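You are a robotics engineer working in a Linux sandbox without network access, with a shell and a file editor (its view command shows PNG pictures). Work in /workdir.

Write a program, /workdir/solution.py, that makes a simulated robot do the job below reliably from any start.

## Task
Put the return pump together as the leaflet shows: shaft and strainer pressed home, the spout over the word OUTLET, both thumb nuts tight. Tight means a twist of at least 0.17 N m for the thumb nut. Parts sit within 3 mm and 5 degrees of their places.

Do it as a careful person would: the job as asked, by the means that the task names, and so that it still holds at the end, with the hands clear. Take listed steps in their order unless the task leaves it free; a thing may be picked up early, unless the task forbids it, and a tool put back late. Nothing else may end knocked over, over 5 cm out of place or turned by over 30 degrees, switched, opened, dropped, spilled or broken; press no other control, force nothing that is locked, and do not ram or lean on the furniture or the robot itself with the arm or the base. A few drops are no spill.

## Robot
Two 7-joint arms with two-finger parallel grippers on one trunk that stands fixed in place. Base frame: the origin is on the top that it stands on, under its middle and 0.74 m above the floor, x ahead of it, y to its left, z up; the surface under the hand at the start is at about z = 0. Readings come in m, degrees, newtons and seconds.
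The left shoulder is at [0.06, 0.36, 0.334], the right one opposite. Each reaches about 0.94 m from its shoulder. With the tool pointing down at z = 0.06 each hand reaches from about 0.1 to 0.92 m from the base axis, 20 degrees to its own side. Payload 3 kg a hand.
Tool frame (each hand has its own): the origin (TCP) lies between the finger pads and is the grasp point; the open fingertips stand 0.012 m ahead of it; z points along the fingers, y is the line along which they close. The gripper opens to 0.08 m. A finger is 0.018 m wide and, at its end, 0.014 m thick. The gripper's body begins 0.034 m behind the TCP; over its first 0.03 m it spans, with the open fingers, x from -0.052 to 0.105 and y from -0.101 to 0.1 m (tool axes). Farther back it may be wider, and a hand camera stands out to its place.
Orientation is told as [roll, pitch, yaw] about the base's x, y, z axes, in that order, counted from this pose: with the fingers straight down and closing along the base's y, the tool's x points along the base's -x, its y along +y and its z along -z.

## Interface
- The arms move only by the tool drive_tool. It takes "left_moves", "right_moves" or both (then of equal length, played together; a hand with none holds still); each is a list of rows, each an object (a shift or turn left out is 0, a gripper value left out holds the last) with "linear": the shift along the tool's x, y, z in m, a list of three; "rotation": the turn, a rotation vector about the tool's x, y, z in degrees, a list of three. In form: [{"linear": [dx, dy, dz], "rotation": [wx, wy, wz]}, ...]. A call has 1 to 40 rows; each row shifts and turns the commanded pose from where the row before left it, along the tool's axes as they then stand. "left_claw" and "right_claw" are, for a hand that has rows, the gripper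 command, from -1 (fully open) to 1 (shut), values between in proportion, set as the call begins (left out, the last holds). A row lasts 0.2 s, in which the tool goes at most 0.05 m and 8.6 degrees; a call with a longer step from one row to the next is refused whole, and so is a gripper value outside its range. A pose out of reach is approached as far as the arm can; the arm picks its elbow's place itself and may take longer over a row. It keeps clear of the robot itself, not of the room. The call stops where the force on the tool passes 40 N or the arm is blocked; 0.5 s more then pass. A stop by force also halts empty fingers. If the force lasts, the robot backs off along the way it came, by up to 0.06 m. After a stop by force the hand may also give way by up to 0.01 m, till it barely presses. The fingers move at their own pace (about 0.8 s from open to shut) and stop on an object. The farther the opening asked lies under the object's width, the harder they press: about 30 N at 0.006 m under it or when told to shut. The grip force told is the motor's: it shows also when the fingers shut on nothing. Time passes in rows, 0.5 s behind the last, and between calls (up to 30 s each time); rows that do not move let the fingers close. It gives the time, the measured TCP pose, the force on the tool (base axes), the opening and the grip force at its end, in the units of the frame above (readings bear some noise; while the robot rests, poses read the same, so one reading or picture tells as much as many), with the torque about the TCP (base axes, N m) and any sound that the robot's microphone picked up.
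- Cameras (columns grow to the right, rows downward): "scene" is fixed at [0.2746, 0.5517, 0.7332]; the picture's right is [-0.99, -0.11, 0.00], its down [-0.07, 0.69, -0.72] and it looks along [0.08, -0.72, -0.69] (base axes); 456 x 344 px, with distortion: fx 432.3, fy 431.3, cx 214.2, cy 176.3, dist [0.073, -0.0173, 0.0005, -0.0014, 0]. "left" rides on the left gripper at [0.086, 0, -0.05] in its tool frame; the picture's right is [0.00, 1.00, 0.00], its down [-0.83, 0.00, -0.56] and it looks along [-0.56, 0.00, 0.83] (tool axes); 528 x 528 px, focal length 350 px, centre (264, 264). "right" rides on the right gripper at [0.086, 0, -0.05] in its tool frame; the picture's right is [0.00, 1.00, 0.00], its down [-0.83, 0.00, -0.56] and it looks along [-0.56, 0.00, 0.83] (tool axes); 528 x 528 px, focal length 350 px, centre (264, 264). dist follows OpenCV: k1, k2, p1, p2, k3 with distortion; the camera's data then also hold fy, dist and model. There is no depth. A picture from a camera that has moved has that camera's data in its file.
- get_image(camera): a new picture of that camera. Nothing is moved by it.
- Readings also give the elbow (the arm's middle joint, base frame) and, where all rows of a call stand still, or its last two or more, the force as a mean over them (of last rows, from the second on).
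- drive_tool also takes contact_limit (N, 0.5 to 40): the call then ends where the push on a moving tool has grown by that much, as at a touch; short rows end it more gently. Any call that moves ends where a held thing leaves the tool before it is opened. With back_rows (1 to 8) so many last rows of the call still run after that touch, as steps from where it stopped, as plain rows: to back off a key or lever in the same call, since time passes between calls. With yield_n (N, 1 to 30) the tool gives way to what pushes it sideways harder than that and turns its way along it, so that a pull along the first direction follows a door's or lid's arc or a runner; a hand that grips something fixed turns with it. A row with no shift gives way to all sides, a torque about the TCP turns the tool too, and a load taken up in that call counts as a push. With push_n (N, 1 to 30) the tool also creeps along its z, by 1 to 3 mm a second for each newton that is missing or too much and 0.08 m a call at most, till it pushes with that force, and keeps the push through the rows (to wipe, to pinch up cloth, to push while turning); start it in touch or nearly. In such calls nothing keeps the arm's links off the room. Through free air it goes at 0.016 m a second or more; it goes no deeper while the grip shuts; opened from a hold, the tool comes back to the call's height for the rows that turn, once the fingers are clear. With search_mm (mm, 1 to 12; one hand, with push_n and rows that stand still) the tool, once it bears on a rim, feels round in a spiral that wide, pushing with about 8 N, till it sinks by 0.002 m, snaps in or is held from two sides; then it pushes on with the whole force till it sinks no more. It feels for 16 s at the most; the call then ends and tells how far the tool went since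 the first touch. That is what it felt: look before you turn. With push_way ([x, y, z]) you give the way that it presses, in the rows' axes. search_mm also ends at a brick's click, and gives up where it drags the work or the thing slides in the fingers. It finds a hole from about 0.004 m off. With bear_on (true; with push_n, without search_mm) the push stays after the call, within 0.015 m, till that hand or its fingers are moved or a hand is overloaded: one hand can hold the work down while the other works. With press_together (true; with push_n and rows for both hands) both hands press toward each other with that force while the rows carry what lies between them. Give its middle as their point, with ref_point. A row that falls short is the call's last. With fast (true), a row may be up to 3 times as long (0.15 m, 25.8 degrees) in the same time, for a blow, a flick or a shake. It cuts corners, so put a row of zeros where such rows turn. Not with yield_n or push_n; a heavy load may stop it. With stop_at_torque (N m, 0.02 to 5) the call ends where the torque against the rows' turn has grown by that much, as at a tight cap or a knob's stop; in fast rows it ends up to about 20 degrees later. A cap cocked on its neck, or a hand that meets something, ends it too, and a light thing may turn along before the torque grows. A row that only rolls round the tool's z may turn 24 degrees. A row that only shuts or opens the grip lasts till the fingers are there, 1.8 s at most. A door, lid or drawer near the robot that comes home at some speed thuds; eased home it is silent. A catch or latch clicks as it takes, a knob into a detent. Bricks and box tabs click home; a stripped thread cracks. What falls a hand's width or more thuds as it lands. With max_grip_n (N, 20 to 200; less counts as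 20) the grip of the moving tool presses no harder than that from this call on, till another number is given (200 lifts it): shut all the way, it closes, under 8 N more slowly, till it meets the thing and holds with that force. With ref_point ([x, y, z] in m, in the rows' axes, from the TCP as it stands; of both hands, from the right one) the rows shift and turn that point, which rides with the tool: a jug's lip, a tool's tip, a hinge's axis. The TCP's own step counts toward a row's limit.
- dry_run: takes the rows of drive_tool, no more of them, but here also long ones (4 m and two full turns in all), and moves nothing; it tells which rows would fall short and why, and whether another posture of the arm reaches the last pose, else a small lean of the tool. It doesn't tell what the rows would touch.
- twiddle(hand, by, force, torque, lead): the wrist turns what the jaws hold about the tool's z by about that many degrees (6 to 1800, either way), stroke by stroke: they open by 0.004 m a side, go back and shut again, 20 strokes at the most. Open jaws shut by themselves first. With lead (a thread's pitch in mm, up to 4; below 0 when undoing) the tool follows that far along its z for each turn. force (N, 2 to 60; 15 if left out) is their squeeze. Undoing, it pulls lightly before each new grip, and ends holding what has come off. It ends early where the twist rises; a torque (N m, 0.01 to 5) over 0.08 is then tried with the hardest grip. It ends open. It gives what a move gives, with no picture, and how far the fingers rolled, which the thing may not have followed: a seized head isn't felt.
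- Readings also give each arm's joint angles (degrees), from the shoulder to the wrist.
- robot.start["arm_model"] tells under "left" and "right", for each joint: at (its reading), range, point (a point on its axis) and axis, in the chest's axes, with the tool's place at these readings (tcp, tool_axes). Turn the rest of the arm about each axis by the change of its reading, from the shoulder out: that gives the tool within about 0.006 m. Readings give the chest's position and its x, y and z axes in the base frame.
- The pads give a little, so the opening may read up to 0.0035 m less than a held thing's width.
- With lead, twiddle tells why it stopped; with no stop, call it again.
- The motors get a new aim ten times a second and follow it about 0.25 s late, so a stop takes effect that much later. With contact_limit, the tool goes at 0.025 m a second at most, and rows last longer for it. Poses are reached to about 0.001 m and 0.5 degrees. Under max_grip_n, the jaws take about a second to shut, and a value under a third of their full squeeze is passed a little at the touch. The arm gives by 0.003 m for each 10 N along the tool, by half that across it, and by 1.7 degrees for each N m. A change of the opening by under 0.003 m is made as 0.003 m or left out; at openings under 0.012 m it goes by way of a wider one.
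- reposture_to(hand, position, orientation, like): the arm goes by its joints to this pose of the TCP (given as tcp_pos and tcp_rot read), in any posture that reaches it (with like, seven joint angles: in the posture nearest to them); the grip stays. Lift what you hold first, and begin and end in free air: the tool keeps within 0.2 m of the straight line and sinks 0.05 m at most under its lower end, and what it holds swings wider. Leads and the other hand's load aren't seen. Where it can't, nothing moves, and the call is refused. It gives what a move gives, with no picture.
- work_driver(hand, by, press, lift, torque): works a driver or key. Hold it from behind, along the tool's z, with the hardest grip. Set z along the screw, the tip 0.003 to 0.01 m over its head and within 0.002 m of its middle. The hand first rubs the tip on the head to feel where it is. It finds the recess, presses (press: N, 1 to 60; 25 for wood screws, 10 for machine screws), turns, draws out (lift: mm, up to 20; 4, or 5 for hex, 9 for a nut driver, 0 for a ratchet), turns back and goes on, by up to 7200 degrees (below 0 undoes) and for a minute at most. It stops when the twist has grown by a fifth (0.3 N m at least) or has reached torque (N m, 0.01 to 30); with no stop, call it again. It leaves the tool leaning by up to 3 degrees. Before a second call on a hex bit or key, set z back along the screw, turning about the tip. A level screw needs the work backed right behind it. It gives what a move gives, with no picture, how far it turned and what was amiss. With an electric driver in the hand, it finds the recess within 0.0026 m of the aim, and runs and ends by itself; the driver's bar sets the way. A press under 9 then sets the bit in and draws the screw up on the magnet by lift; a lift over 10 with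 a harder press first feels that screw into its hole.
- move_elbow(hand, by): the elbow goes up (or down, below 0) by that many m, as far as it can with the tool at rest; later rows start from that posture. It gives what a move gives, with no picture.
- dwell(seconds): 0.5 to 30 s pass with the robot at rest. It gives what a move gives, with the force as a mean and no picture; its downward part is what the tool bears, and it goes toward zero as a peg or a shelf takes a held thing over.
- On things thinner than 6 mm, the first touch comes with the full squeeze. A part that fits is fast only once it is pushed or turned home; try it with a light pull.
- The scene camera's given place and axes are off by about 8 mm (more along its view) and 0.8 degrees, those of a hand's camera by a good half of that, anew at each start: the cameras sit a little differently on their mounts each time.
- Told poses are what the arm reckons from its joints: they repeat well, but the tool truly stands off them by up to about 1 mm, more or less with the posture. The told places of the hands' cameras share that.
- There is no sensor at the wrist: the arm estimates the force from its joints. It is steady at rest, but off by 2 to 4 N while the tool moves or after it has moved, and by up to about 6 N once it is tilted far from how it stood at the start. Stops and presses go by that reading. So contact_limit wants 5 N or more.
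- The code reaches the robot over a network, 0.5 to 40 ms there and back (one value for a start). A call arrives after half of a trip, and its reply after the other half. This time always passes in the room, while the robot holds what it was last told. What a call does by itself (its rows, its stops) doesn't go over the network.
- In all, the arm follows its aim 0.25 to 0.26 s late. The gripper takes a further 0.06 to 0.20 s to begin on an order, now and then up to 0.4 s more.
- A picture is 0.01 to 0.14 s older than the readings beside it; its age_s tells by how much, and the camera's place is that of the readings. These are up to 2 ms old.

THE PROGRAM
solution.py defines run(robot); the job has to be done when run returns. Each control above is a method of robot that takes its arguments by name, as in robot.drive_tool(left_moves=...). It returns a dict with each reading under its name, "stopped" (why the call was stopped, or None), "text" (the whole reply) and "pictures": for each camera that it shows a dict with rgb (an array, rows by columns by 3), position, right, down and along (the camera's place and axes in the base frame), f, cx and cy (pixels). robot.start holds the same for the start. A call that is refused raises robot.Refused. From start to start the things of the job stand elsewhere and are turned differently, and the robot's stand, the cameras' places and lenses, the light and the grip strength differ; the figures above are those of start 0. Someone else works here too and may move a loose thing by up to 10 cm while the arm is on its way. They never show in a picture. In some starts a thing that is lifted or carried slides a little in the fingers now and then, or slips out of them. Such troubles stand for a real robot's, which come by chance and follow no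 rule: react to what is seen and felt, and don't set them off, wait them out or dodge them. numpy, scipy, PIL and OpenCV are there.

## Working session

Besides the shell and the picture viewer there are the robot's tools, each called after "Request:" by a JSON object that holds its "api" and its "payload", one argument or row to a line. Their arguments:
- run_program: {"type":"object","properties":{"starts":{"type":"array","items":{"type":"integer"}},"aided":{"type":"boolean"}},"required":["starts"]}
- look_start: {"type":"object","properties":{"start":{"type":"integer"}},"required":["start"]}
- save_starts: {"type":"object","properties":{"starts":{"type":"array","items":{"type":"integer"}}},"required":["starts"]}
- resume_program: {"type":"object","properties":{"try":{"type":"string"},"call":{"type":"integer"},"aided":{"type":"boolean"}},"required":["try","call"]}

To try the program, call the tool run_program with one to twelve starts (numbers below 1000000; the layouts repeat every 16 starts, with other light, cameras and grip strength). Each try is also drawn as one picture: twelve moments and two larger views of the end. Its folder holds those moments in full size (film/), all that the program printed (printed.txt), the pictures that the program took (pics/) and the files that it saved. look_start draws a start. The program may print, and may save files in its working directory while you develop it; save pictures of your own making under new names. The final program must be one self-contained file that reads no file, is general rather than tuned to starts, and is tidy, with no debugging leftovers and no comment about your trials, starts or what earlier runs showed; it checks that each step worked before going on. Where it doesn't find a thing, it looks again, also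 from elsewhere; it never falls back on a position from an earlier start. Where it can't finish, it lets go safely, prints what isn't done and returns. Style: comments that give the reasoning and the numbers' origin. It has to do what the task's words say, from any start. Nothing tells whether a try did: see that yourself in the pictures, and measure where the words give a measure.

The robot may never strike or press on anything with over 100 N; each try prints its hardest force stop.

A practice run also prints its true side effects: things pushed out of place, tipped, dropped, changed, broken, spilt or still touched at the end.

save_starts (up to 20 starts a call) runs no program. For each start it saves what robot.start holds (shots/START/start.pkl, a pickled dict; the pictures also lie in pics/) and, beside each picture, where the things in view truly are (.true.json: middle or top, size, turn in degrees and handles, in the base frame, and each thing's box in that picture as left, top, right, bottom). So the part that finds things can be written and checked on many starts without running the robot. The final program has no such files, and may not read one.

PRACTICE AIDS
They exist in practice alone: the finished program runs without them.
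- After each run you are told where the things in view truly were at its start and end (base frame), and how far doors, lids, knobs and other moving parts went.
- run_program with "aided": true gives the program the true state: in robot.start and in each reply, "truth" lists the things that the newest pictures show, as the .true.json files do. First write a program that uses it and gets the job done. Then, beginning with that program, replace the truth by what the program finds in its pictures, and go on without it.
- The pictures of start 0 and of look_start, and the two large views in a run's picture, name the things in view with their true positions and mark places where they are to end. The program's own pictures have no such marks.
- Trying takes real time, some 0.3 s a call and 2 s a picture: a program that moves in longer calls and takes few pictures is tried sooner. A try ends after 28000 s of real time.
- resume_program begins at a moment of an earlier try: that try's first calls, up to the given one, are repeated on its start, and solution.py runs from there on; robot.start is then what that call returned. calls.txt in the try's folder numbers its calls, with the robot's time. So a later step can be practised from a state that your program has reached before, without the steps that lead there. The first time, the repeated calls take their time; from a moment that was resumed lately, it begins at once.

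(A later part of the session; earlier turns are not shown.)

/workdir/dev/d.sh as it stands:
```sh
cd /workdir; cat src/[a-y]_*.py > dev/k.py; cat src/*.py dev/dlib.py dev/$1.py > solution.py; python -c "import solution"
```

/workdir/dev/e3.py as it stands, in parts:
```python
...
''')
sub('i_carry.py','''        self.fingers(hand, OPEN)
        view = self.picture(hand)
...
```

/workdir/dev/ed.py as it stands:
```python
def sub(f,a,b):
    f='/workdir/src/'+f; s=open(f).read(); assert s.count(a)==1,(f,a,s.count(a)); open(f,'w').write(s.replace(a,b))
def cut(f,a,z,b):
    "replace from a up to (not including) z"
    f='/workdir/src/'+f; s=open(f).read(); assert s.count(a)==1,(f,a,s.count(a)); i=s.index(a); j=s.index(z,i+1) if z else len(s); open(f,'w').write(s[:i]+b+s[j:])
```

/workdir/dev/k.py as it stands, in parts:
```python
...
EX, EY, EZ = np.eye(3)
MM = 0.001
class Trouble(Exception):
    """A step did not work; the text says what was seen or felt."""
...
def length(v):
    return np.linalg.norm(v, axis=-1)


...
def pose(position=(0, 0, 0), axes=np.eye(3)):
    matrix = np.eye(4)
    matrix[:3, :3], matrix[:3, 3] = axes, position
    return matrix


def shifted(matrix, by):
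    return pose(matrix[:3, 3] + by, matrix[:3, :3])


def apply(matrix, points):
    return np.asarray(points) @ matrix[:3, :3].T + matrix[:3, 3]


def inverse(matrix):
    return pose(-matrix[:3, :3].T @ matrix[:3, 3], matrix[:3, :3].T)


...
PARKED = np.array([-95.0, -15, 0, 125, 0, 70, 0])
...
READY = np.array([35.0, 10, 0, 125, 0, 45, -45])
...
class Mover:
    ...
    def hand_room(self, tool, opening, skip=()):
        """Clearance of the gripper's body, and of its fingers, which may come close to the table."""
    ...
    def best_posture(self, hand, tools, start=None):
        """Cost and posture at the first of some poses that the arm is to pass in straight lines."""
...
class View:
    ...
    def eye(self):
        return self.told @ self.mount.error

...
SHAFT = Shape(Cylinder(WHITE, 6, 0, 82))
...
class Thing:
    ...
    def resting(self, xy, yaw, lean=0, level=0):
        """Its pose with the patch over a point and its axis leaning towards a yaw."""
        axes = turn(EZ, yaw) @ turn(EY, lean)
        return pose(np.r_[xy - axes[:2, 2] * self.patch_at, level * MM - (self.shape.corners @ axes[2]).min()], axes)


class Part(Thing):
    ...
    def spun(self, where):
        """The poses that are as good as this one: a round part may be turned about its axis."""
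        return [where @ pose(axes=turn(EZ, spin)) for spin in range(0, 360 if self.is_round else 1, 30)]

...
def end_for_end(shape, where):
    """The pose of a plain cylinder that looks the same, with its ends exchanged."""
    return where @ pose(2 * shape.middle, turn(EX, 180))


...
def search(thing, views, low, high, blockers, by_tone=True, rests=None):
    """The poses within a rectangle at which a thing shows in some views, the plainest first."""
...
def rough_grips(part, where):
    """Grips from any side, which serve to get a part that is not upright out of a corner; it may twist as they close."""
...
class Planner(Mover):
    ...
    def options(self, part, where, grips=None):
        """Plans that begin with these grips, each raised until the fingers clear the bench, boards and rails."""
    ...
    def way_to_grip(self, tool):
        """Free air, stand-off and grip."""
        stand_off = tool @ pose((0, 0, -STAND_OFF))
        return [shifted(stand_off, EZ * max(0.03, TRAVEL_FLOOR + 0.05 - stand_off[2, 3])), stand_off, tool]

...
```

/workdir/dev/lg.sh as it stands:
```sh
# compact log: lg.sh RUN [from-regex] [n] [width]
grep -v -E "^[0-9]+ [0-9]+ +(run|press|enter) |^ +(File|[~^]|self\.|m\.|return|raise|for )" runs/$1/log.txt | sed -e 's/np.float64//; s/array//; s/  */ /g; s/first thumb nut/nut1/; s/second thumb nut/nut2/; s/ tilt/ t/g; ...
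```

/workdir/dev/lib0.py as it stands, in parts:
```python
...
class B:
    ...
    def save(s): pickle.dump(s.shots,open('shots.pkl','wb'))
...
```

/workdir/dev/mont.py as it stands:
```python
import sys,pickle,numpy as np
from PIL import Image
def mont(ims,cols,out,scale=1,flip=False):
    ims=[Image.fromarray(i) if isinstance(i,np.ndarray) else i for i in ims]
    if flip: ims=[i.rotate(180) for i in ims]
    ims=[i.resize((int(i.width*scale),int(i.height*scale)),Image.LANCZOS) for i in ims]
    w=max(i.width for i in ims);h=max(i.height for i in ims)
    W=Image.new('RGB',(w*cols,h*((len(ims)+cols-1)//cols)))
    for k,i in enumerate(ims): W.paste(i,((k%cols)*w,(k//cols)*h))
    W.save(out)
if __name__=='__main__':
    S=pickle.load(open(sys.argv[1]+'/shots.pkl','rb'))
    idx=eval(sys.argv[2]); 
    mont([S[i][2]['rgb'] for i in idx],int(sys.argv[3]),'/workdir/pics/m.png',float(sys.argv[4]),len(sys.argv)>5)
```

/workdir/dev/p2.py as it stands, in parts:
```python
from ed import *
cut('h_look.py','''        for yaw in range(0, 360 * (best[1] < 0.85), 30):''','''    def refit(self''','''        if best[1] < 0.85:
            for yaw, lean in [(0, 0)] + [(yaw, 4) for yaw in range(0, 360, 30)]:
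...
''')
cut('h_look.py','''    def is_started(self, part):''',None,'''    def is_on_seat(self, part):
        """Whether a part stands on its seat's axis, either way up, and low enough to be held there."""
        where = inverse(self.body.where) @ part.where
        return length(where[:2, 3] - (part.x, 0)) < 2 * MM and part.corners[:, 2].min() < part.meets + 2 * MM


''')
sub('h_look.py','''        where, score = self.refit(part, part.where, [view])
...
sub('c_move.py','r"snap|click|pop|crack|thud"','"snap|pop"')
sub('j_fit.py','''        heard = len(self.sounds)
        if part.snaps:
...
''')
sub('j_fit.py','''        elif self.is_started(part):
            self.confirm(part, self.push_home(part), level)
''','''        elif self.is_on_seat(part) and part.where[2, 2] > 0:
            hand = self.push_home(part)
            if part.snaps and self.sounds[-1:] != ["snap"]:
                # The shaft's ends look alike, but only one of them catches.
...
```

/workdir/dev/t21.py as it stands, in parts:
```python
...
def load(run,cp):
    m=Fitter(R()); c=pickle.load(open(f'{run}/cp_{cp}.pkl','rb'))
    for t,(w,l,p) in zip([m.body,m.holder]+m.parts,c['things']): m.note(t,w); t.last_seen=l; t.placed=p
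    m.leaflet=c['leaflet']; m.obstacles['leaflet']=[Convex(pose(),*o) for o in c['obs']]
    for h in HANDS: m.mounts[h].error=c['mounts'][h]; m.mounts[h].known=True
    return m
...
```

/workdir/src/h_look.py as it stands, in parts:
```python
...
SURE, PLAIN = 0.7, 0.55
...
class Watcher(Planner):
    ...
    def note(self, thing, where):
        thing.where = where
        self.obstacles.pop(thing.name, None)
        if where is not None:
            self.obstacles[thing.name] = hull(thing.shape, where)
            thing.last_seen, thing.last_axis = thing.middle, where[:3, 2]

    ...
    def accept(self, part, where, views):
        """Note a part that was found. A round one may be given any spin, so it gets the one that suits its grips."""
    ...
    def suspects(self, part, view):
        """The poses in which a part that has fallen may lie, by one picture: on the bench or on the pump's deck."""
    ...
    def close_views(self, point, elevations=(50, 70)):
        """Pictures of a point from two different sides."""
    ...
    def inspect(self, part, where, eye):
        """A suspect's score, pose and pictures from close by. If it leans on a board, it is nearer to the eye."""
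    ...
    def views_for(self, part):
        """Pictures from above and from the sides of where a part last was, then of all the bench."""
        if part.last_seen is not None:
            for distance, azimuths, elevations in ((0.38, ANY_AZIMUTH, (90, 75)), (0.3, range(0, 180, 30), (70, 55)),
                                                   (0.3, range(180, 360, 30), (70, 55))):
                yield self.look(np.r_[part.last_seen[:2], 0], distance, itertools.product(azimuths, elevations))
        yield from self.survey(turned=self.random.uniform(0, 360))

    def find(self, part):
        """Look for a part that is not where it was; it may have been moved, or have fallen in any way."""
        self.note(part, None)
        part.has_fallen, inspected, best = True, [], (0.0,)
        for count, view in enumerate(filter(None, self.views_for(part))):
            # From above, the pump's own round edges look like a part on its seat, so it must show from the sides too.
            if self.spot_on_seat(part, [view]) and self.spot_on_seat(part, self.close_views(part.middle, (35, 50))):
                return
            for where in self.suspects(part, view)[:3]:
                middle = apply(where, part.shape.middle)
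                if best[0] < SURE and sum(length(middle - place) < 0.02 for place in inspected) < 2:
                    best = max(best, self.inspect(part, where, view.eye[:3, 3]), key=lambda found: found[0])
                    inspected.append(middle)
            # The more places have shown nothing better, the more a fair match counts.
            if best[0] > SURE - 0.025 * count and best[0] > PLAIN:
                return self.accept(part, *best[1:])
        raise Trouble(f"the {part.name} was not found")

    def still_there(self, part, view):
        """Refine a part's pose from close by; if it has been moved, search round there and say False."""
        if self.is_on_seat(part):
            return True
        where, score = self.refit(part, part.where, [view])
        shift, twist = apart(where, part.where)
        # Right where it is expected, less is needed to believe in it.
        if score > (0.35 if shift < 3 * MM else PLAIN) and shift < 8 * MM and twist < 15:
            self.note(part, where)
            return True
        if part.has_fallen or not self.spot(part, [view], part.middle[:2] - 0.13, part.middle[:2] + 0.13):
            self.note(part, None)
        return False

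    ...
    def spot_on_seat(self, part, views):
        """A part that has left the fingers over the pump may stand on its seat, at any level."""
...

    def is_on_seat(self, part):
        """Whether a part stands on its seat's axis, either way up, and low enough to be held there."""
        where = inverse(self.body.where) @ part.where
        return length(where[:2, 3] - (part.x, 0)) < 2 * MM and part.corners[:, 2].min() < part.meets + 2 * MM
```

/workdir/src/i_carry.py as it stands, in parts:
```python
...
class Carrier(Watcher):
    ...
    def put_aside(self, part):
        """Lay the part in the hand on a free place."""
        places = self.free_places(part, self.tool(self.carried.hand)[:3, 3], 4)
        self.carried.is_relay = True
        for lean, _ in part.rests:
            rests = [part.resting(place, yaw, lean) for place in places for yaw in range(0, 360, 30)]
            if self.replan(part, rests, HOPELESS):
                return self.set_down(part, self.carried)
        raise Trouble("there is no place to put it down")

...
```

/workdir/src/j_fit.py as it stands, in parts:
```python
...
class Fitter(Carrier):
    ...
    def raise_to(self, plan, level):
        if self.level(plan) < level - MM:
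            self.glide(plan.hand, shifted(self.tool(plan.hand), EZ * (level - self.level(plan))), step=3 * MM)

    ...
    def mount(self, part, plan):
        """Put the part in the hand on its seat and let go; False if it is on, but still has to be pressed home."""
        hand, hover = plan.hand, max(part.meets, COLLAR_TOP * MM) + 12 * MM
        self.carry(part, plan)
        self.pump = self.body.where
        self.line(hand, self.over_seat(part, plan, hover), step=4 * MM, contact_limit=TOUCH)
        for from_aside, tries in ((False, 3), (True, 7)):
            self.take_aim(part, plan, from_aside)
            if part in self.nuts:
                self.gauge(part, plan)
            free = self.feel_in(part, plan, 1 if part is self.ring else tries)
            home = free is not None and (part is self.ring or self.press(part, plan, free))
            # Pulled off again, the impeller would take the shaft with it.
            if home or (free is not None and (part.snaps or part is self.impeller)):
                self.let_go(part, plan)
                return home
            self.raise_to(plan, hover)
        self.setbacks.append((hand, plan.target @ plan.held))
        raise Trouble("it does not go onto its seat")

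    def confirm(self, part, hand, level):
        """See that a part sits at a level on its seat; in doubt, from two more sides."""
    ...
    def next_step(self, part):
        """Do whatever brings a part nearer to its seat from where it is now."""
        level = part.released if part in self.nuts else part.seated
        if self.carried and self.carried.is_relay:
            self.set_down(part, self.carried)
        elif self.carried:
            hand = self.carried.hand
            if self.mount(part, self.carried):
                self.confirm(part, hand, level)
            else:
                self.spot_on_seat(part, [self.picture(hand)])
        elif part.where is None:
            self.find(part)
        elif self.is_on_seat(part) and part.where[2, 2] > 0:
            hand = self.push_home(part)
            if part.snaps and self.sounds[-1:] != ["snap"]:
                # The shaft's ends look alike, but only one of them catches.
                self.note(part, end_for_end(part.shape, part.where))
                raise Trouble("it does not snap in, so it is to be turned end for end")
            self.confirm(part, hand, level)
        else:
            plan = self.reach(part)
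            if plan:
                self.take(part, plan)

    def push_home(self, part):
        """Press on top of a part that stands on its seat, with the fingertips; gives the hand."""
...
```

```bash
cd /workdir && tail -25 runs/050_start9/log.txt | cut -c1-200; sh dev/lg.sh 050_start7 "DROPPED" 70 170
```

```text
                ~~~~~~~~~~~~~~~~~^^^^^^
  File "solution.py", line 2048, in next_step
    self.find(part)
    ~~~~~~~~~^^^^^^
  File "solution.py", line 1623, in find
    if self.spot_on_seat(part, [view]) and self.spot_on_seat(part, self.close_views(part.middle, (35, 50))):
                                           ~~~~~~~~~~~~~~~~~^^^^^^^^^^^^^^^^^^^^^^^^^^^^^^^^^^^^^^^^^^^^^^^
  File "solution.py", line 1696, in spot_on_seat
    where, score = self.seen_on_pump(part, views, guess, [MM, MM, MM, 2, 2, 2 * (not part.is_round)])
                   ~~~~~~~~~~~~~~~~~^^^^^^^^^^^^^^^^^^^^^^^^^^^^^^^^^^^^^^^^^^^^^^^^^^^^^^^^^^^^^^^^^
  File "solution.py", line 2318, in seen_on_pump
    w,sc=super().seen_on_pump(part,views,guess,spread); s.log('  onpump',part.name,len(views),round(sc,2),mmv((w-guess)[:3,3]),s.vs(part,s.body.where@w),'shot',len(s.shots)-1); s.event('onpump',part.n
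         ~~~~~~~~~~~~~~~~~~~~^^^^^^^^^^^^^^^^^^^^^^^^^
  File "solution.py", line 1686, in seen_on_pump
    where, score = max((rated_fit(shape, body @ guess, views, spread) for shape in shapes), key=lambda pair: pair[1])
                   ~~~^^^^^^^^^^^^^^^^^^^^^^^^^^^^^^^^^^^^^^^^^^^^^^^^^^^^^^^^^^^^^^^^^^^^^^^^^^^^^^^^^^^^^^^^^^^^^^^
  File "solution.py", line 1686, in <genexpr>
    where, score = max((rated_fit(shape, body @ guess, views, spread) for shape in shapes), key=lambda pair: pair[1])
                        ~~~~~~~~~^^^^^^^^^^^^^^^^^^^^^^^^^^^^^^^^^^^^
  File "solution.py", line 1088, in rated_fit
    reach = np.clip(max(spread[:3]) / max(view.pixel_size(where[:3, 3]) for view in views), 4, 12)
                                      ~~~^^^^^^^^^^^^^^^^^^^^^^^^^^^^^^^^^^^^^^^^^^^^^^^^^
ValueError: max() iterable argument is empty

192 306 END []
114 193 DROPPED shaft [387.6 333.8 177. ]
114 193 TROUBLE shaft test drop ['mount', 'carry', 'go', 'travel', 'leg', 'glide', 'line', 'drive']
117 196 onpump shaft 1 0.0 [ 0. 0. -0.] est [289.3 79. 71. ] t 0.0 | err [105.7 312. -20. ] t 1 z [0.01, 0.092] shot 20
117 196 refit shaft 0.21 est [395. 401.4 50.2] t 4.0 | err [ -0. -10.4 0.8] t 1 z [0.01, 0.092] shot 20
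117 196 suspect est [389.1 321.1 41. ] t 0.0 | err [ 5.9 69.9 10. ] t 1 z [0.01, 0.092] shot 20
132 226 refit shaft 0.0 est [389.7 321.4 41. ] t 0.0 | err [ 5.3 69.6 10. ] t 1 z [0.01, 0.092] shot 22
132 226 INSPECT shaft 0.0 est [389.7 321.4 41. ] t 0.0 | err [ 5.3 69.6 10. ] t 1 z [0.01, 0.092] shot 22
132 226 suspect est [354.2 139.1 41. ] t 0.0 | err [ 40.8 251.9 10. ] t 1 z [0.01, 0.092] shot 22
140 235 refit shaft 0.02 est [355.4 141.8 40.9] t 4.0 | err [ 39.6 249.2 10.1] t 1 z [0.01, 0.092] shot 24
140 235 INSPECT shaft 0.02 est [355.4 141.8 40.9] t 4.0 | err [ 39.6 249.2 10.1] t 1 z [0.01, 0.092] shot 24
140 235 suspect est [312.7 167.3 3. ] t 90.0 | err [ 82.3 223.7 48. ] t 1 z [0.01, 0.092] shot 24
151 248 refit shaft 0.52 est [310.1 164.1 3. ] t 88.8 | err [ 84.9 226.9 48. ] t 1 z [0.01, 0.092] shot 26
151 248 INSPECT shaft 0.52 est [310.1 167. 2.5] t 90.5 | err [ 84.9 224. 48.5] t 1 z [0.01, 0.092] shot 26
156 256 onpump shaft 1 0.0 [ 0. 0. -0.] est [289.3 79. 71. ] t 0.0 | err [105.7 312. -20. ] t 1 z [0.01, 0.092] shot 27
156 256 refit shaft 0.25 est [393.3 403.3 50.3] t 0.0 | err [ 1.7 -12.3 0.7] t 1 z [0.01, 0.092] shot 27
156 256 suspect est [323.5 166.9 3. ] t 90.0 | err [ 71.5 224.1 48. ] t 1 z [0.01, 0.092] shot 27
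168 274 refit shaft 0.37 est [324.3 167.4 3. ] t 89.8 | err [ 70.7 223.6 48. ] t 1 z [0.01, 0.092] shot 29
168 274 INSPECT shaft 0.41 est [321.2 170. 6.8] t 96.8 | err [ 73.8 221. 44.2] t 1 z [0.01, 0.092] shot 29
168 274 suspect est [392.3 298.5 3. ] t 90.0 | err [ 2.7 92.5 48. ] t 1 z [0.01, 0.092] shot 29
178 287 refit shaft 0.46 est [392.9 299. 3.1] t 89.5 | err [ 2.1 92. 47.9] t 1 z [0.01, 0.092] shot 31
178 287 INSPECT shaft 0.38 est [398.3 299.1 18.2] t 89.6 | err [-3.3 91.9 32.8] t 1 z [0.01, 0.092] shot 31
181 290 onpump shaft 1 0.0 [ 0. 0. -0.] est [289.3 79. 71. ] t 0.0 | err [105.7 312. -20. ] t 1 z [0.01, 0.092] shot 32
181 290 refit shaft 0.03 est [396.4 402.1 50.2] t 4.0 | err [ -1.4 -11.1 0.8] t 1 z [0.01, 0.092] shot 32
181 290 suspect est [356. 317.8 3. ] t 90.0 | err [39. 73.2 48. ] t 1 z [0.01, 0.092] shot 32
188 298 refit shaft 0.45 est [354. 318.9 3. ] t 89.7 | err [41. 72.1 48. ] t 1 z [0.01, 0.092] shot 34
188 298 INSPECT shaft 0.0 est [354. 318.9 3. ] t 89.7 | err [41. 72.1 48. ] t 1 z [0.01, 0.092] shot 34
196 316 onpump shaft 1 0.0 [ 0. 0. -0.] est [289.3 79. 71. ] t 0.0 | err [105.7 312. -20. ] t 1 z [0.01, 0.092] shot 35
196 316 refit shaft 0.19 est [392.4 403. 50.2] t 4.0 | err [ 2.6 -12. 0.8] t 1 z [0.01, 0.092] shot 35
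196 316 suspect est [383.8 334.4 3. ] t 90.0 | err [11.2 56.6 48. ] t 1 z [0.01, 0.092] shot 35
208 338 refit shaft 0.09 est [385.4 336.3 3. ] t 89.6 | err [ 9.6 54.7 48. ] t 1 z [0.01, 0.092] shot 37
208 338 INSPECT shaft 0.0 est [385.4 336.3 3. ] t 89.6 | err [ 9.6 54.7 48. ] t 1 z [0.01, 0.092] shot 37
218 358 onpump shaft 1 0.0 [ 0. 0. -0.] est [289.2 79. 71. ] t 0.1 | err [105.8 312. -20. ] t 1 z [0.01, 0.092] shot 38
218 358 refit shaft 0.25 est [391.9 404.5 50.2] t 4.0 | err [ 3.1 -13.5 0.8] t 1 z [0.01, 0.092] shot 38
218 358 suspect est [327.3 74.3 86.5] t 90.0 | err [ 67.7 316.7 -35.5] t 1 z [0.01, 0.092] shot 38
225 368 refit shaft 0.36 est [326.3 73.1 86.5] t 89.9 | err [ 68.7 317.9 -35.5] t 1 z [0.01, 0.092] shot 40
225 368 INSPECT shaft 0.36 est [326.3 73.1 86.5] t 89.9 | err [ 68.7 317.9 -35.5] t 1 z [0.01, 0.092] shot 40
225 368 suspect est [362.3 331.7 3. ] t 90.0 | err [32.7 59.3 48. ] t 1 z [0.01, 0.092] shot 40
240 396 refit shaft 0.4 est [358.9 332.2 3. ] t 90.2 | err [36.1 58.8 48. ] t 1 z [0.01, 0.092] shot 42
240 396 INSPECT shaft 0.0 est [358.9 332.2 3. ] t 90.2 | err [36.1 58.8 48. ] t 1 z [0.01, 0.092] shot 42
240 396 suspect est [351. 121.4 3. ] t 90.0 | err [ 44. 269.6 48. ] t 1 z [0.01, 0.092] shot 42
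248 404 refit shaft 0.52 est [349.6 124.2 3. ] t 89.8 | err [ 45.4 266.8 48. ] t 1 z [0.01, 0.092] shot 44
248 404 INSPECT shaft 0.57 est [351.8 127.7 9.1] t 108.1 | err [ 43.2 263.3 41.9] t 1 z [0.01, 0.092] shot 44
258 424 onpump shaft 1 0.26 [-0.1 0. -0. ] est [289.2 78.9 72. ] t 0.2 | err [105.8 312.1 -21. ] t 1 z [0.01, 0.092] shot 45
258 424 refit shaft 0.49 est [396.7 403.7 50.3] t 0.0 | err [ -1.7 -12.7 0.7] t 1 z [0.01, 0.092] shot 45
258 424 suspect est [356.6 317.3 41. ] t 0.0 | err [38.4 73.7 10. ] t 1 z [0.01, 0.092] shot 45
271 451 refit shaft 0.0 est [357.3 316.7 41. ] t 0.0 | err [37.7 74.3 10. ] t 1 z [0.01, 0.092] shot 47
271 451 INSPECT shaft 0.0 est [357.3 316.7 41. ] t 0.0 | err [37.7 74.3 10. ] t 1 z [0.01, 0.092] shot 47
271 451 suspect est [294.8 71.2 124.5] t 0.0 | err [100.2 319.8 -73.5] t 1 z [0.01, 0.092] shot 47
278 459 refit shaft 0.0 est [296.4 71.2 124.5] t 0.0 | err [ 98.6 319.8 -73.5] t 1 z [0.01, 0.092] shot 49
278 459 INSPECT shaft 0.0 est [296.4 71.2 124.5] t 0.0 | err [ 98.6 319.8 -73.5] t 1 z [0.01, 0.092] shot 49
287 477 onpump shaft 1 0.25 [-0. -0. -0.] est [289.3 79. 71. ] t 0.1 | err [105.7 312. -20. ] t 1 z [0.01, 0.092] shot 50
287 477 refit shaft 0.0 est [394.8 404.4 50.3] t 0.0 | err [ 0.2 -13.4 0.7] t 1 z [0.01, 0.092] shot 50
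287 477 suspect est [334.7 84.3 124.5] t 0.0 | err [ 60.3 306.7 -73.5] t 1 z [0.01, 0.092] shot 50
293 486 refit shaft 0.0 est [334.3 84.2 124.5] t 0.0 | err [ 60.7 306.8 -73.5] t 1 z [0.01, 0.092] shot 52
293 486 INSPECT shaft 0.0 est [334.3 84.2 124.5] t 0.0 | err [ 60.7 306.8 -73.5] t 1 z [0.01, 0.092] shot 52
293 486 suspect est [354.9 308.8 41. ] t 0.0 | err [40.1 82.2 10. ] t 1 z [0.01, 0.092] shot 52
306 510 refit shaft 0.0 est [355.2 308.1 41. ] t 0.0 | err [39.8 82.9 10. ] t 1 z [0.01, 0.092] shot 54
306 510 INSPECT shaft 0.0 est [355.2 308.1 41. ] t 0.0 | err [39.8 82.9 10. ] t 1 z [0.01, 0.092] shot 54
306 510 PLAN shaft [351.8 127.7 9.1] None
306 510 TROUBLE shaft no grip on it is in reach ['reach']
309 526 onpump shaft 1 0.03 [-0.1 -0. 0. ] est [289.3 78.9 82. ] t 0.3 | err [105.7 312.1 -31. ] t 1 z [0.01, 0.092] shot 55
309 526 refit shaft 0.0 est [394.8 404.4 50.3] t 0.0 | err [ 0.2 -13.4 0.7] t 1 z [0.01, 0.092] shot 55
309 526 suspect est [361.6 323.9 3. ] t 90.0 | err [33.4 67.1 48. ] t 1 z [0.01, 0.092] shot 55
316 537 refit shaft 0.56 est [363.1 322.9 3. ] t 90.5 | err [31.9 68.1 48. ] t 1 z [0.01, 0.092] shot 57
316 537 INSPECT shaft 0.55 est [354.2 320.9 11.7] t 90.2 | err [40.8 70.1 39.3] t 1 z [0.01, 0.092] shot 57
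316 537 suspect est [253.5 92.7 86.5] t 90.0 | err [141.5 298.3 -35.5] t 1 z [0.01, 0.092] shot 57
325 548 refit shaft 0.28 est [253.4 93. 86.5] t 89.8 | err [141.6 298. -35.5] t 1 z [0.01, 0.092] shot 59
325 548 INSPECT shaft 0.37 est [246.8 91.8 87.4] t 100.5 | err [148.2 299.2 -36.4] t 1 z [0.01, 0.092] shot 59
325 548 suspect est [282.9 158.7 41. ] t 0.0 | err [112.1 232.3 10. ] t 1 z [0.01, 0.092] shot 59
332 555 refit shaft 0.0 est [282.9 158.7 41. ] t 0.0 | err [112.1 232.3 10. ] t 1 z [0.01, 0.092] shot 61
```

```bash
cd /workdir && sh dev/lg.sh 050_start4 "DROPPED" 24 170; sh dev/lg.sh 050_start0 "DROPPED" 24 170
```

```text
107 175 DROPPED shaft [118.9 226.9 175.8]
107 175 TAKE gap 0.0
107 175 TROUBLE shaft test drop ['take', 'take', 'take', 'withdraw', 'glide', 'line', 'drive']
117 194 onpump shaft 1 0.0 [ 0. 0. -0.] est [ 290.2 -120. 70. ] t 0.0 | err [-146.2 391. -60. ] t 100 z [-0.001, 0.021] shot 20
117 194 refit shaft 0.96 est [116.2 226.6 50.8] t 0.0 | err [ 27.8 44.4 -40.8] t 100 z [-0.001, 0.021] shot 20
117 194 suspect est [143.2 270. 3. ] t 90.0 | err [0.8 1. 7. ] t 100 z [-0.001, 0.021] shot 20
132 222 refit shaft 0.86 est [140.1 272.4 3.1] t 89.6 | err [ 3.9 -1.4 6.9] t 100 z [-0.001, 0.021] shot 22
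132 222 INSPECT shaft 0.87 est [143.7 270.7 8.7] t 100.6 | err [0.3 0.3 1.3] t 100 z [-0.001, 0.021] shot 22
132 222 PLAN shaft [143.7 270.7 8.7] None
132 222 TROUBLE shaft no grip on it is in reach ['reach']
142 254 onpump shaft 1 0.0 [ 0. 0. -0.] est [ 290.2 -120. 70. ] t 0.0 | err [-146.2 391. -60. ] t 100 z [-0.001, 0.021] shot 23
142 254 refit shaft 0.44 est [117.6 229.2 50.7] t 4.0 | err [ 26.4 41.8 -40.7] t 100 z [-0.001, 0.021] shot 23
142 254 suspect est [143.4 270. 3. ] t 90.0 | err [0.6 1. 7. ] t 100 z [-0.001, 0.021] shot 23
157 281 refit shaft 0.84 est [140.1 272.4 3.1] t 90.0 | err [ 3.9 -1.4 6.9] t 100 z [-0.001, 0.021] shot 25
157 281 INSPECT shaft 0.84 est [145.4 270.4 10.8] t 102.5 | err [-1.4 0.6 -0.8] t 100 z [-0.001, 0.021] shot 25
157 281 PLAN shaft [145.4 270.4 10.8] None
157 281 TROUBLE shaft no grip on it is in reach ['reach']
167 316 onpump shaft 1 0.0 [ 0. 0. -0.] est [ 290.2 -120. 70. ] t 0.0 | err [-146.2 391. -60. ] t 100 z [-0.001, 0.021] shot 26
167 316 refit shaft 0.48 est [118.5 228.8 50.7] t 4.0 | err [ 25.5 42.2 -40.7] t 100 z [-0.001, 0.021] shot 26
167 316 suspect est [143.3 269.8 3. ] t 90.0 | err [0.7 1.2 7. ] t 100 z [-0.001, 0.021] shot 26
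182 343 refit shaft 0.84 est [140. 272.3 3.1] t 90.1 | err [ 4. -1.3 6.9] t 100 z [-0.001, 0.021] shot 28
182 343 INSPECT shaft 0.83 est [145.3 270.4 10.7] t 102.4 | err [-1.3 0.6 -0.7] t 100 z [-0.001, 0.021] shot 28
182 343 PLAN shaft [145.3 270.4 10.7] None
182 343 TROUBLE shaft no grip on it is in reach ['reach']
107 176 DROPPED shaft [118.9 164.7 176.3]
107 176 TAKE gap 0.0
107 176 TROUBLE shaft test drop ['take', 'take', 'take', 'withdraw', 'glide', 'line', 'drive']
111 180 onpump shaft 1 0.0 [ 0. 0. -0.] est [ 289.8 -120. 70.2] t 0.0 | err [-170.8 284. -19.2] t 4 z [0.01, 0.092] shot 20
111 180 refit shaft 0.48 est [119.2 165.8 50.4] t 0.0 | err [-0.2 -1.8 0.6] t 4 z [0.01, 0.092] shot 20
111 180 suspect est [156.6 85.3 41. ] t 0.0 | err [-37.6 78.7 10. ] t 4 z [0.01, 0.092] shot 20
117 188 refit shaft 0.0 est [157.1 85.8 41. ] t 0.0 | err [-38.1 78.2 10. ] t 4 z [0.01, 0.092] shot 22
117 188 INSPECT shaft 0.0 est [157.1 85.8 41. ] t 0.0 | err [-38.1 78.2 10. ] t 4 z [0.01, 0.092] shot 22
117 188 suspect est [266.5 -33.8 3. ] t 90.0 | err [-147.5 197.8 48. ] t 4 z [0.01, 0.092] shot 22
131 212 refit shaft 0.63 est [268. -34.2 2.9] t 89.5 | err [-149. 198.2 48.1] t 4 z [0.01, 0.092] shot 24
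131 212 INSPECT shaft 0.51 est [270.2 -36.1 10.4] t 89.6 | err [-151.2 200.1 40.6] t 4 z [0.01, 0.092] shot 24
131 212 suspect est [183.3 76.2 3. ] t 90.0 | err [-64.3 87.8 48. ] t 4 z [0.01, 0.092] shot 24
144 234 refit shaft 0.62 est [183.8 78.2 3. ] t 90.2 | err [-64.8 85.8 48. ] t 4 z [0.01, 0.092] shot 26
144 234 INSPECT shaft 0.0 est [183.8 78.2 3. ] t 90.2 | err [-64.8 85.8 48. ] t 4 z [0.01, 0.092] shot 26
148 239 onpump shaft 1 0.0 [ 0. 0. -0.] est [ 289.8 -120. 70.2] t 0.0 | err [-170.8 284. -19.2] t 4 z [0.01, 0.092] shot 27
148 239 refit shaft 0.6 est [119.5 163.2 50.3] t 4.0 | err [-0.5 0.8 0.7] t 4 z [0.01, 0.092] shot 27
148 239 suspect est [173. 74.8 3. ] t 90.0 | err [-54. 89.2 48. ] t 4 z [0.01, 0.092] shot 27
155 248 refit shaft 0.43 est [171.7 73.8 3. ] t 89.9 | err [-52.7 90.2 48. ] t 4 z [0.01, 0.092] shot 29
155 248 INSPECT shaft 0.0 est [171.7 73.8 3. ] t 89.9 | err [-52.7 90.2 48. ] t 4 z [0.01, 0.092] shot 29
155 248 suspect est [119.5 163.2 50.3] t 4.0 | err [-0.5 0.8 0.7] t 4 z [0.01, 0.092] shot 29
165 260 refit shaft 0.76 est [119.3 163. 50.3] t 4.0 | err [-0.3 1. 0.7] t 4 z [0.01, 0.092] shot 31
165 260 INSPECT shaft 0.76 est [119.3 163. 50.3] t 4.0 | err [-0.3 1. 0.7] t 4 z [0.01, 0.092] shot 31
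165 260 PLAN shaft [119.3 163. 50.3] ((1.6), 'right', 'tilt', 30, 'camera up', 'w', 6, '', '', ([ 289.8, -120. , 29.2]))
170 270 refit shaft 0.92 est [119.1 163.1 50.3] t 4.0 | err [-0.1 0.9 0.7] t 4 z [0.01, 0.092] shot 32
```

```bash
cd /workdir && sh dev/lg.sh 050_start9 "DROPPED" 40 170 | grep -v -E "^ |^Trace"; grep -h "INSPECT shaft" runs/049*/log.txt runs/050*/log.txt | python3 -c "
import sys,re,numpy as np
T=[];F=[]
for l in sys.stdin:
    sc=float(l.split()[4]); m=re.search(r'true-est \[([^\]]*)\]',l)
    if not m: F.append(sc); continue
    e=np.linalg.norm([float(x) for x in m.group(1).split()])
    (T if e<10 else F).append(sc)
print('true',sorted(T)); print('false',sorted(F)[-25:])"
```

```text
110 184 DROPPED shaft [228.6 75.5 187. ]
110 184 TROUBLE shaft test drop ['mount', 'carry', 'go', 'travel', 'leg', 'glide', 'line', 'drive']
113 187 onpump shaft 1 0.0 [ 0. 0. -0.] est [ 288.8 -222. 70.4] t 0.0 | err [-116.8 303. -44.4] t 90 z [0.022, 0.03] shot 20
113 187 refit shaft 0.19 est [145.2 164. 50.4] t 4.0 | err [ 26.8 -83. -24.4] t 90 z [0.022, 0.03] shot 20
113 187 suspect est [168.9 81.3 3. ] t 90.0 | err [ 3.1 -0.3 23. ] t 90 z [0.022, 0.03] shot 20
119 196 refit shaft 0.42 est [172.7 80.4 3.1] t 89.1 | err [-0.7 0.6 22.9] t 90 z [0.022, 0.03] shot 22
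119 196 INSPECT shaft 0.87 est [171.7 80.2 26.5] t 90.0 | err [ 0.3 0.8 -0.5] t 90 z [0.022, 0.03] shot 22
119 196 PLAN shaft [171.7 80.2 26.5] ((5.6), 'right', 'tilt', 30, 'camera down', 'w', 6, '', '', ([ 288.8, -222. , 29.4]))
124 201 refit shaft 0.91 est [171.2 79.4 26.5] t 90.0 | err [ 0.8 1.6 -0.5] t 90 z [0.022, 0.03] shot 23
128 204 refit shaft 0.88 est [171.1 79.1 26.5] t 90.0 | err [ 0.9 1.9 -0.5] t 90 z [0.022, 0.03] shot 24
130 210 shut right 0.0052 [190.5 110.8 33. ]
133 214 TAKE gap 0.005
147 228 inhand 1 0.78 est [ 286.3 -223.4 143.8] t 0.6 | err [1.7 2.4 1.2] t 180 z [0.104, 0.186] moved(tool) [-3.4 0.4 1.2] [ 0.1 -0.6 -0. ] pump [0.5 0.4 0.7] shot 25
155 243 inhand 2 0.81 est [ 287.9 -222.5 145.9] t 1.0 | err [ 0.1 0.5 -0.9] t 180 z [0.104, 0.186] moved(tool) [-1.8 0.2 -2.2] [ 0.1 1. -0.1] pump [0.5 0.4 0.7] shot 26
160 257 ENTER True aside [0. 0.] F [1.6 0.5 0.9] level 37.0 off [0.1 0.3]
173 275 PRESS False level 29.6
178 280 onpump shaft 1 0.01 [0. 0. 0.] est [ 288.8 -222. 70.4] t 0.1 | err [6.2 3. 0.6] t 172 z [0.03, 0.112] shot 27
188 302 onpump shaft 1 0.84 [ 0.1 0.1 -0. ] est [ 288.6 -221.8 73.4] t 0.6 | err [-0.6 6.8 -2.4] t 171 z [0.03, 0.112] shot 28
188 302 Traceback (most recent call last):
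ValueError: max() iterable argument is empty

192 306 END []
true [0.0, 0.29, 0.33, 0.73, 0.76, 0.82, 0.82, 0.83, 0.83, 0.84, 0.84, 0.84, 0.85, 0.86, 0.87, 0.87, 0.87, 0.91, 0.91, 0.92, 0.97]
false [0.57, 0.58, 0.59, 0.59, 0.6, 0.6, 0.6, 0.6, 0.61, 0.61, 0.61, 0.62, 0.63, 0.64, 0.66, 0.67, 0.68, 0.69, 0.69, 0.71, 0.72, 0.73, 0.74, 0.76, 0.77]
```

```bash
cd /workdir && cat dev/t36.py; cat dev/util.py | head -40; ls runs/050_start4/pics | head -40
```

```text
# Monte Carlo: is there a plan for a part that has fallen near its start place?
from t21 import *
RUNS={}
for r in sorted(glob.glob('../runs/0[34]*_start*')):
    if glob.glob(r+'/cp_look.pkl'): RUNS[int(r.split('start')[1])]=r
def world(s,k):
    m=load(RUNS[s],'look'); m.now.update({'left_joint angles':PARKED,'right_joint angles':PARKED})
    corners=LEAFLET_CORNERS+np.sign(LEAFLET_CORNERS)*0.004
    m.obstacles["leaflet"]=[Convex.around(m.leaflet,corners,[(0,-0.267,0.142),(0,0.267,0.055)])]
    for p in m.parts[:k]: m.note(p,m.body.where@p.seat(p.seated)); p.placed=True
    return m
def drop(m,p,rng,sigma,rests):
    for _ in range(200):
        lean=rests[rng.integers(len(rests))]
        w=p.resting(p.middle[:2]+rng.normal(0,sigma,2),rng.uniform(0,360),lean); c=apply(w,p.shape.corners)
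        room=min(q.distance(c+EZ*MM).min() for q in m.pieces([p.name])+TRUNK)
        foot=min(length(c[:,:2]-a.shoulder[:2]+[dx,0]).min()-r for a in m.arms.values() for dx,r in ((0,0.065),(0.07,0.085)))
        if room>0 and foot>0: return w
if __name__=='__main__':
    k=int(sys.argv[1]); rests=eval(sys.argv[2]); n=int(sys.argv[3]); rng=np.random.default_rng(k)
    for s in sorted(RUNS):
        out=[]
        for i in range(n):
            m=world(s,k); p=m.parts[k]
            if p.where is None: continue
            w=drop(m,p,rng,0.035,rests)
            if w is None: continue
            m.note(p,w); t=time.time(); pl=m.choose(p,p.seats(m.body.where))
            out.append((f"{pl.cost:.0f}{pl.hand[0]}{'R' if pl.is_relay else ''}" if pl else f'NONE{(p.middle[:2]*1000).round()}y{heading(w[:3,2]):.0f}')+f'({time.time()-t:.0f}s)')
        print(s,*out,flush=True)
import sys,pickle,json,glob,time
from k import *
from mont import mont
np.set_printoptions(suppress=True,linewidth=170)
ST=pickle.load(open('/workdir/shots/0/start.pkl','rb'))
ARMS={h:Arm(h,ST) for h in HANDS}
SPH=unit(np.array([n for n in itertools.product((-1,0,1),repeat=3) if any(n)],float))
def mkview(s,mounts):
    h,p,now=s[:3]
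    T=pose(now[h+'_tcp_pos'],Rotation.from_euler('xyz',now[h+'_tcp_rot'],degrees=True).as_matrix()@POINTING_DOWN)
    balls=[c+1.05*r*SPH for a in HANDS for c,r,l in zip(ARMS[a].balls(np.array(now[a+'_joint angles']))[0],BALL_RADIUS,BALL_LINK) if a!=h or l<=3]
    v=View(p,mounts[h],T,now[h+'_finger_gap'],balls); v.raw=p['rgb']; v.hand=h; return v
def draw(v,items,zoom=3,half=None,gamma=0.7,reach=2):
    c=v.project(apply(items[0][1],items[0][0].middle)); pts=v.project(apply(items[0][1],items[0][0].corners))
    half=half or int(abs(pts-c).max())+8; zoom=zoom if zoom<20 else zoom/(2*half)
    M=np.array([[zoom,0,(half-c[0])*zoom],[0,zoom,(half-c[1])*zoom]]); n=int(2*half*zoom)
    im=cv2.warpAffine((255*(v.raw/255.)**gamma).astype(np.uint8),M,(n,n),flags=cv2.INTER_CUBIC)
    for sh,T in items:
        P,px,N,t=v.outline(sh,T,3.0)
        if not len(P): continue
        o,w=v.edges_near(px,N,t,reach)
        for p,a,b in zip(px@M[:,:2].T+M[:,2],o,w):
            cv2.circle(im,(int(p[0]*16),int(p[1]*16)),14,(0,255,0) if b>0.12 and abs(a)<0.7 else (255,0,0),-1,cv2.LINE_AA,4)
    return im
def plane(v,o,ex,ey,xr,yr,ppm=6,gamma=0.55,grid=10):
    import vz
    class C: pass
    c=C(); c.proj=v.project; c.rgb=v.raw
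    return vz.plane(c,o,ex,ey,xr,yr,ppm,gamma,grid)
def cost(sh,T,views,blockers=()):
    tot=n=0
    for v in views:
        if not hasattr(v,'m'): v.m=v.free(blockers,0.3)
        P,px,N,t=v.outline(sh,T,2.5); s=v.sample(v.m,px)>0.99
        if s.sum()<5: continue
        o,w=v.edges_near(px[s],N[s],t[s],2); tot+=(w*np.exp(-0.5*(o/0.6)**2)).sum(); n+=len(w)
    return -tot/n
def tune(make,p,T,views,spread,rounds=3,mount=None,step=0.35):
    p=dict(p)
    for r in range(rounds):
000_left.json
000_left.png
000_right.json
000_right.png
000_scene.json
000_scene.png
009_left.json
009_left.png
013_left.json
013_left.png
016_left.json
016_left.png
020_left.json
020_left.png
026_left.json
026_left.png
035_right.json
035_right.png
038_right.json
038_right.png
042_right.json
042_right.png
045_right.json
045_right.png
051_right.json
051_right.png
066_left.json
066_left.png
074_left.json
074_left.png
078_left.json
078_left.png
083_left.json
083_left.png
096_right.json
096_right.png
099_right.json
099_right.png
105_right.json
105_right.png
```

```bash
cd /workdir/dev && cat > p3.py <<'EOF'
from ed import *
cut('h_look.py','''    def is_on_seat(self, part):''',None,'''    def is_started(self, part):
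        """Whether a part stands on its seat's axis, low enough to be held there."""
        where = inverse(self.body.where) @ part.where
        return length(where[:2, 3] - (part.x, 0)) < 2 * MM and where[2, 3] < part.meets + MM


''')
sub('h_look.py','''        if self.is_on_seat(part):
            return True
''','')
cut('j_fit.py','''        elif self.is_on_seat(part) and part.where[2, 2] > 0:''','''            self.confirm(part, hand, level)
        else:
            plan = self.reach''','''        elif self.is_started(part):
            hand = self.push_home(part)
            if part.snaps and self.sounds[-1:] != ["snap"]:
                raise Trouble("it does not snap in")
''')
sub('j_fit.py','''            # Pulled off again, the impeller would take the shaft with it.
''','''            if free is not None and not home and part is self.shaft and part.has_fallen:
                # Its ends look alike, but only one of them catches.
                self.raise_to(plan, hover)
                plan.held, plan.is_relay = end_for_end(SHAFT, pose()) @ plan.held, True
                raise Trouble("it does not snap in, and is to be turned end for end")
            # Pulled off again, the impeller would take the shaft with it.
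''')
sub('i_carry.py','''            rests = [part.resting(place, yaw, lean) for place in places for yaw in range(0, 360, 30)]
''','''            rests = [rest for place in places for yaw in range(0, 360, 30)
                     for rest in part.spun(part.resting(place, yaw, lean))]
''')
cut('h_look.py','''        part.has_fallen, inspected, best = True, [], (0.0,)''','''    def still_there''','''        part.has_fallen, inspected, best = True, [], (0.0,)
        doubt = 0.12 * (part is self.shaft)  # any straight edge is a fair match for it
        for count, view in enumerate(filter(None, self.views_for(part))):
            # From above, the pump's own round edges look like a part on its seat, so it must show from the sides too.
            if self.spot_on_seat(part, [view]):
                top = apply(part.where, part.shape.middle * (0, 0, 2))
                if self.spot_on_seat(part, self.close_views(top, (35, 50)) or [view]):
                    return
            for where in self.suspects(part, view)[:3]:
                middle = apply(where, part.shape.middle)
                if best[0] - doubt < SURE and sum(length(middle - place) < 0.02 for place in inspected) < 2:
                    best = max(best, self.inspect(part, where, view.eye[:3, 3]), key=lambda found: found[0])
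                    inspected.append(middle)
            # The more places have shown nothing better, the more a fair match counts.
            if best[0] - doubt > max(SURE - 0.025 * count, PLAIN):
                return self.accept(part, *best[1:])
        raise Trouble(f"the {part.name} was not found")

''')
EOF
python p3.py && sh d.sh x10 && cat > t41.py <<'EOF'
from t21 import *
run='../runs/050_start4'
S=pickle.load(open(run+'/shots.pkl','rb')); E=pickle.load(open(run+'/events.pkl','rb'))
m=load(run,'look'); part=m.shaft; part.has_fallen=True; m.note(part,None)
m.now.update({'left_joint angles':PARKED,'right_joint angles':PARKED})
vs_=[view(m,S[21]),view(m,S[22])]
w=[e for e in E if e[2]=='refit' and e[1]==23][0][4]
m.close_views=lambda *a:vs_
sc,w,_=m.inspect(part,w,view(m,S[20]).eye[:3,3]); m.accept(part,w,vs_); print(sc,part.middle,part.where[:3,2],part.where[:3,3])
m.now.update({'left_joint angles':PARKED,'right_joint angles':PARKED})
for nm,g in (('centring',None),('rough',rough_grips(part,part.where))):
    O=m.options(part,part.where,g); print(nm,len(O))
    res=[]
    for o in O:
        way=m.way_to_grip(part.where@o.held); tools=[way[-2]]+[shifted(way[-1],EZ*r) for r in (2*MM,0.04)]
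        room=min(m.hand_room(t,o.opening,[part.name]) for t in tools)
        res.append((room,o,way))
    res.sort(key=lambda r:-r[0])
    for room,o,way in res[:14]: print(round(room*1000,1),o.hand,round(o.cost,1),round(o.width*1000),(way[-1][:3,3]*1000).round(),way[-1][:3,2].round(2),round(m.best_posture(o.hand,way,start=READY)[0],1))
from PIL import Image
Image.fromarray(np.hstack([S[k][1]['rgb'] for k in (20,21,22)])).save('../pics/m.png')
EOF
python t41.py
```

```text
0.8673619043313987 [0.14365935 0.27066779 0.00873233] [-0.50437731 -0.84364397  0.18403364] [0.16433882 0.30525719 0.00118695]
centring 28
-10.6 left 0.8 6 [125. 239.  25.] [ 0.39  0.65 -0.65] inf
-10.6 right 0.8 6 [125. 239.  25.] [ 0.39  0.65 -0.65] inf
-20.4 left 0.4 6 [125. 239.  25.] [ 0.29  0.48 -0.83] inf
-20.4 right 0.4 6 [125. 239.  25.] [ 0.29  0.48 -0.83] inf
-20.4 left 0.4 6 [125. 239.  25.] [ 0.29  0.48 -0.83] inf
-20.4 right 0.4 6 [125. 239.  25.] [ 0.29  0.48 -0.83] inf
-30.6 left 0.2 6 [125. 239.  25.] [ 0.17  0.29 -0.94] inf
-30.6 right 0.2 6 [125. 239.  25.] [ 0.17  0.29 -0.94] inf
-30.6 left 0.2 6 [125. 239.  25.] [ 0.17  0.29 -0.94] inf
-30.6 right 0.2 6 [125. 239.  25.] [ 0.17  0.29 -0.94] inf
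-31.7 left 0.8 6 [125. 239.  25.] [ 0.39  0.65 -0.65] inf
-31.7 right 0.8 6 [125. 239.  25.] [ 0.39  0.65 -0.65] inf
-40.6 left 0.1 6 [125. 239.  23.] [ 0.04  0.07 -1.  ] inf
-40.6 right 0.1 6 [125. 239.  23.] [ 0.04  0.07 -1.  ] inf
rough 1576
0.4 left 4.7 14 [130. 244.  25.] [ 0.21  0.74 -0.64] inf
0.4 right 4.7 14 [130. 244.  25.] [ 0.21  0.74 -0.64] inf
0.4 left 6.7 34 [120. 247.  25.] [ 0.21  0.74 -0.64] inf
0.4 right 6.7 34 [120. 247.  25.] [ 0.21  0.74 -0.64] inf
0.4 left 5.7 14 [130. 244.  25.] [ 0.21  0.74 -0.64] inf
0.4 right 5.7 14 [130. 244.  25.] [ 0.21  0.74 -0.64] inf
0.4 left 7.7 34 [120. 247.  25.] [ 0.21  0.74 -0.64] inf
0.4 right 7.7 34 [120. 247.  25.] [ 0.21  0.74 -0.64] inf
0.4 left 7.8 45 [123. 245.  25.] [ 0.01  0.77 -0.64] 6.3
0.4 right 7.8 45 [123. 245.  25.] [ 0.01  0.77 -0.64] inf
0.4 left 8.8 45 [123. 245.  25.] [ 0.01  0.77 -0.64] 6.3
0.4 right 8.8 45 [123. 245.  25.] [ 0.01  0.77 -0.64] inf
0.4 left 6.7 34 [139. 241.  25.] [ 0.21  0.74 -0.64] 6.7
0.4 right 6.7 34 [139. 241.  25.] [ 0.21  0.74 -0.64] 6.9
```

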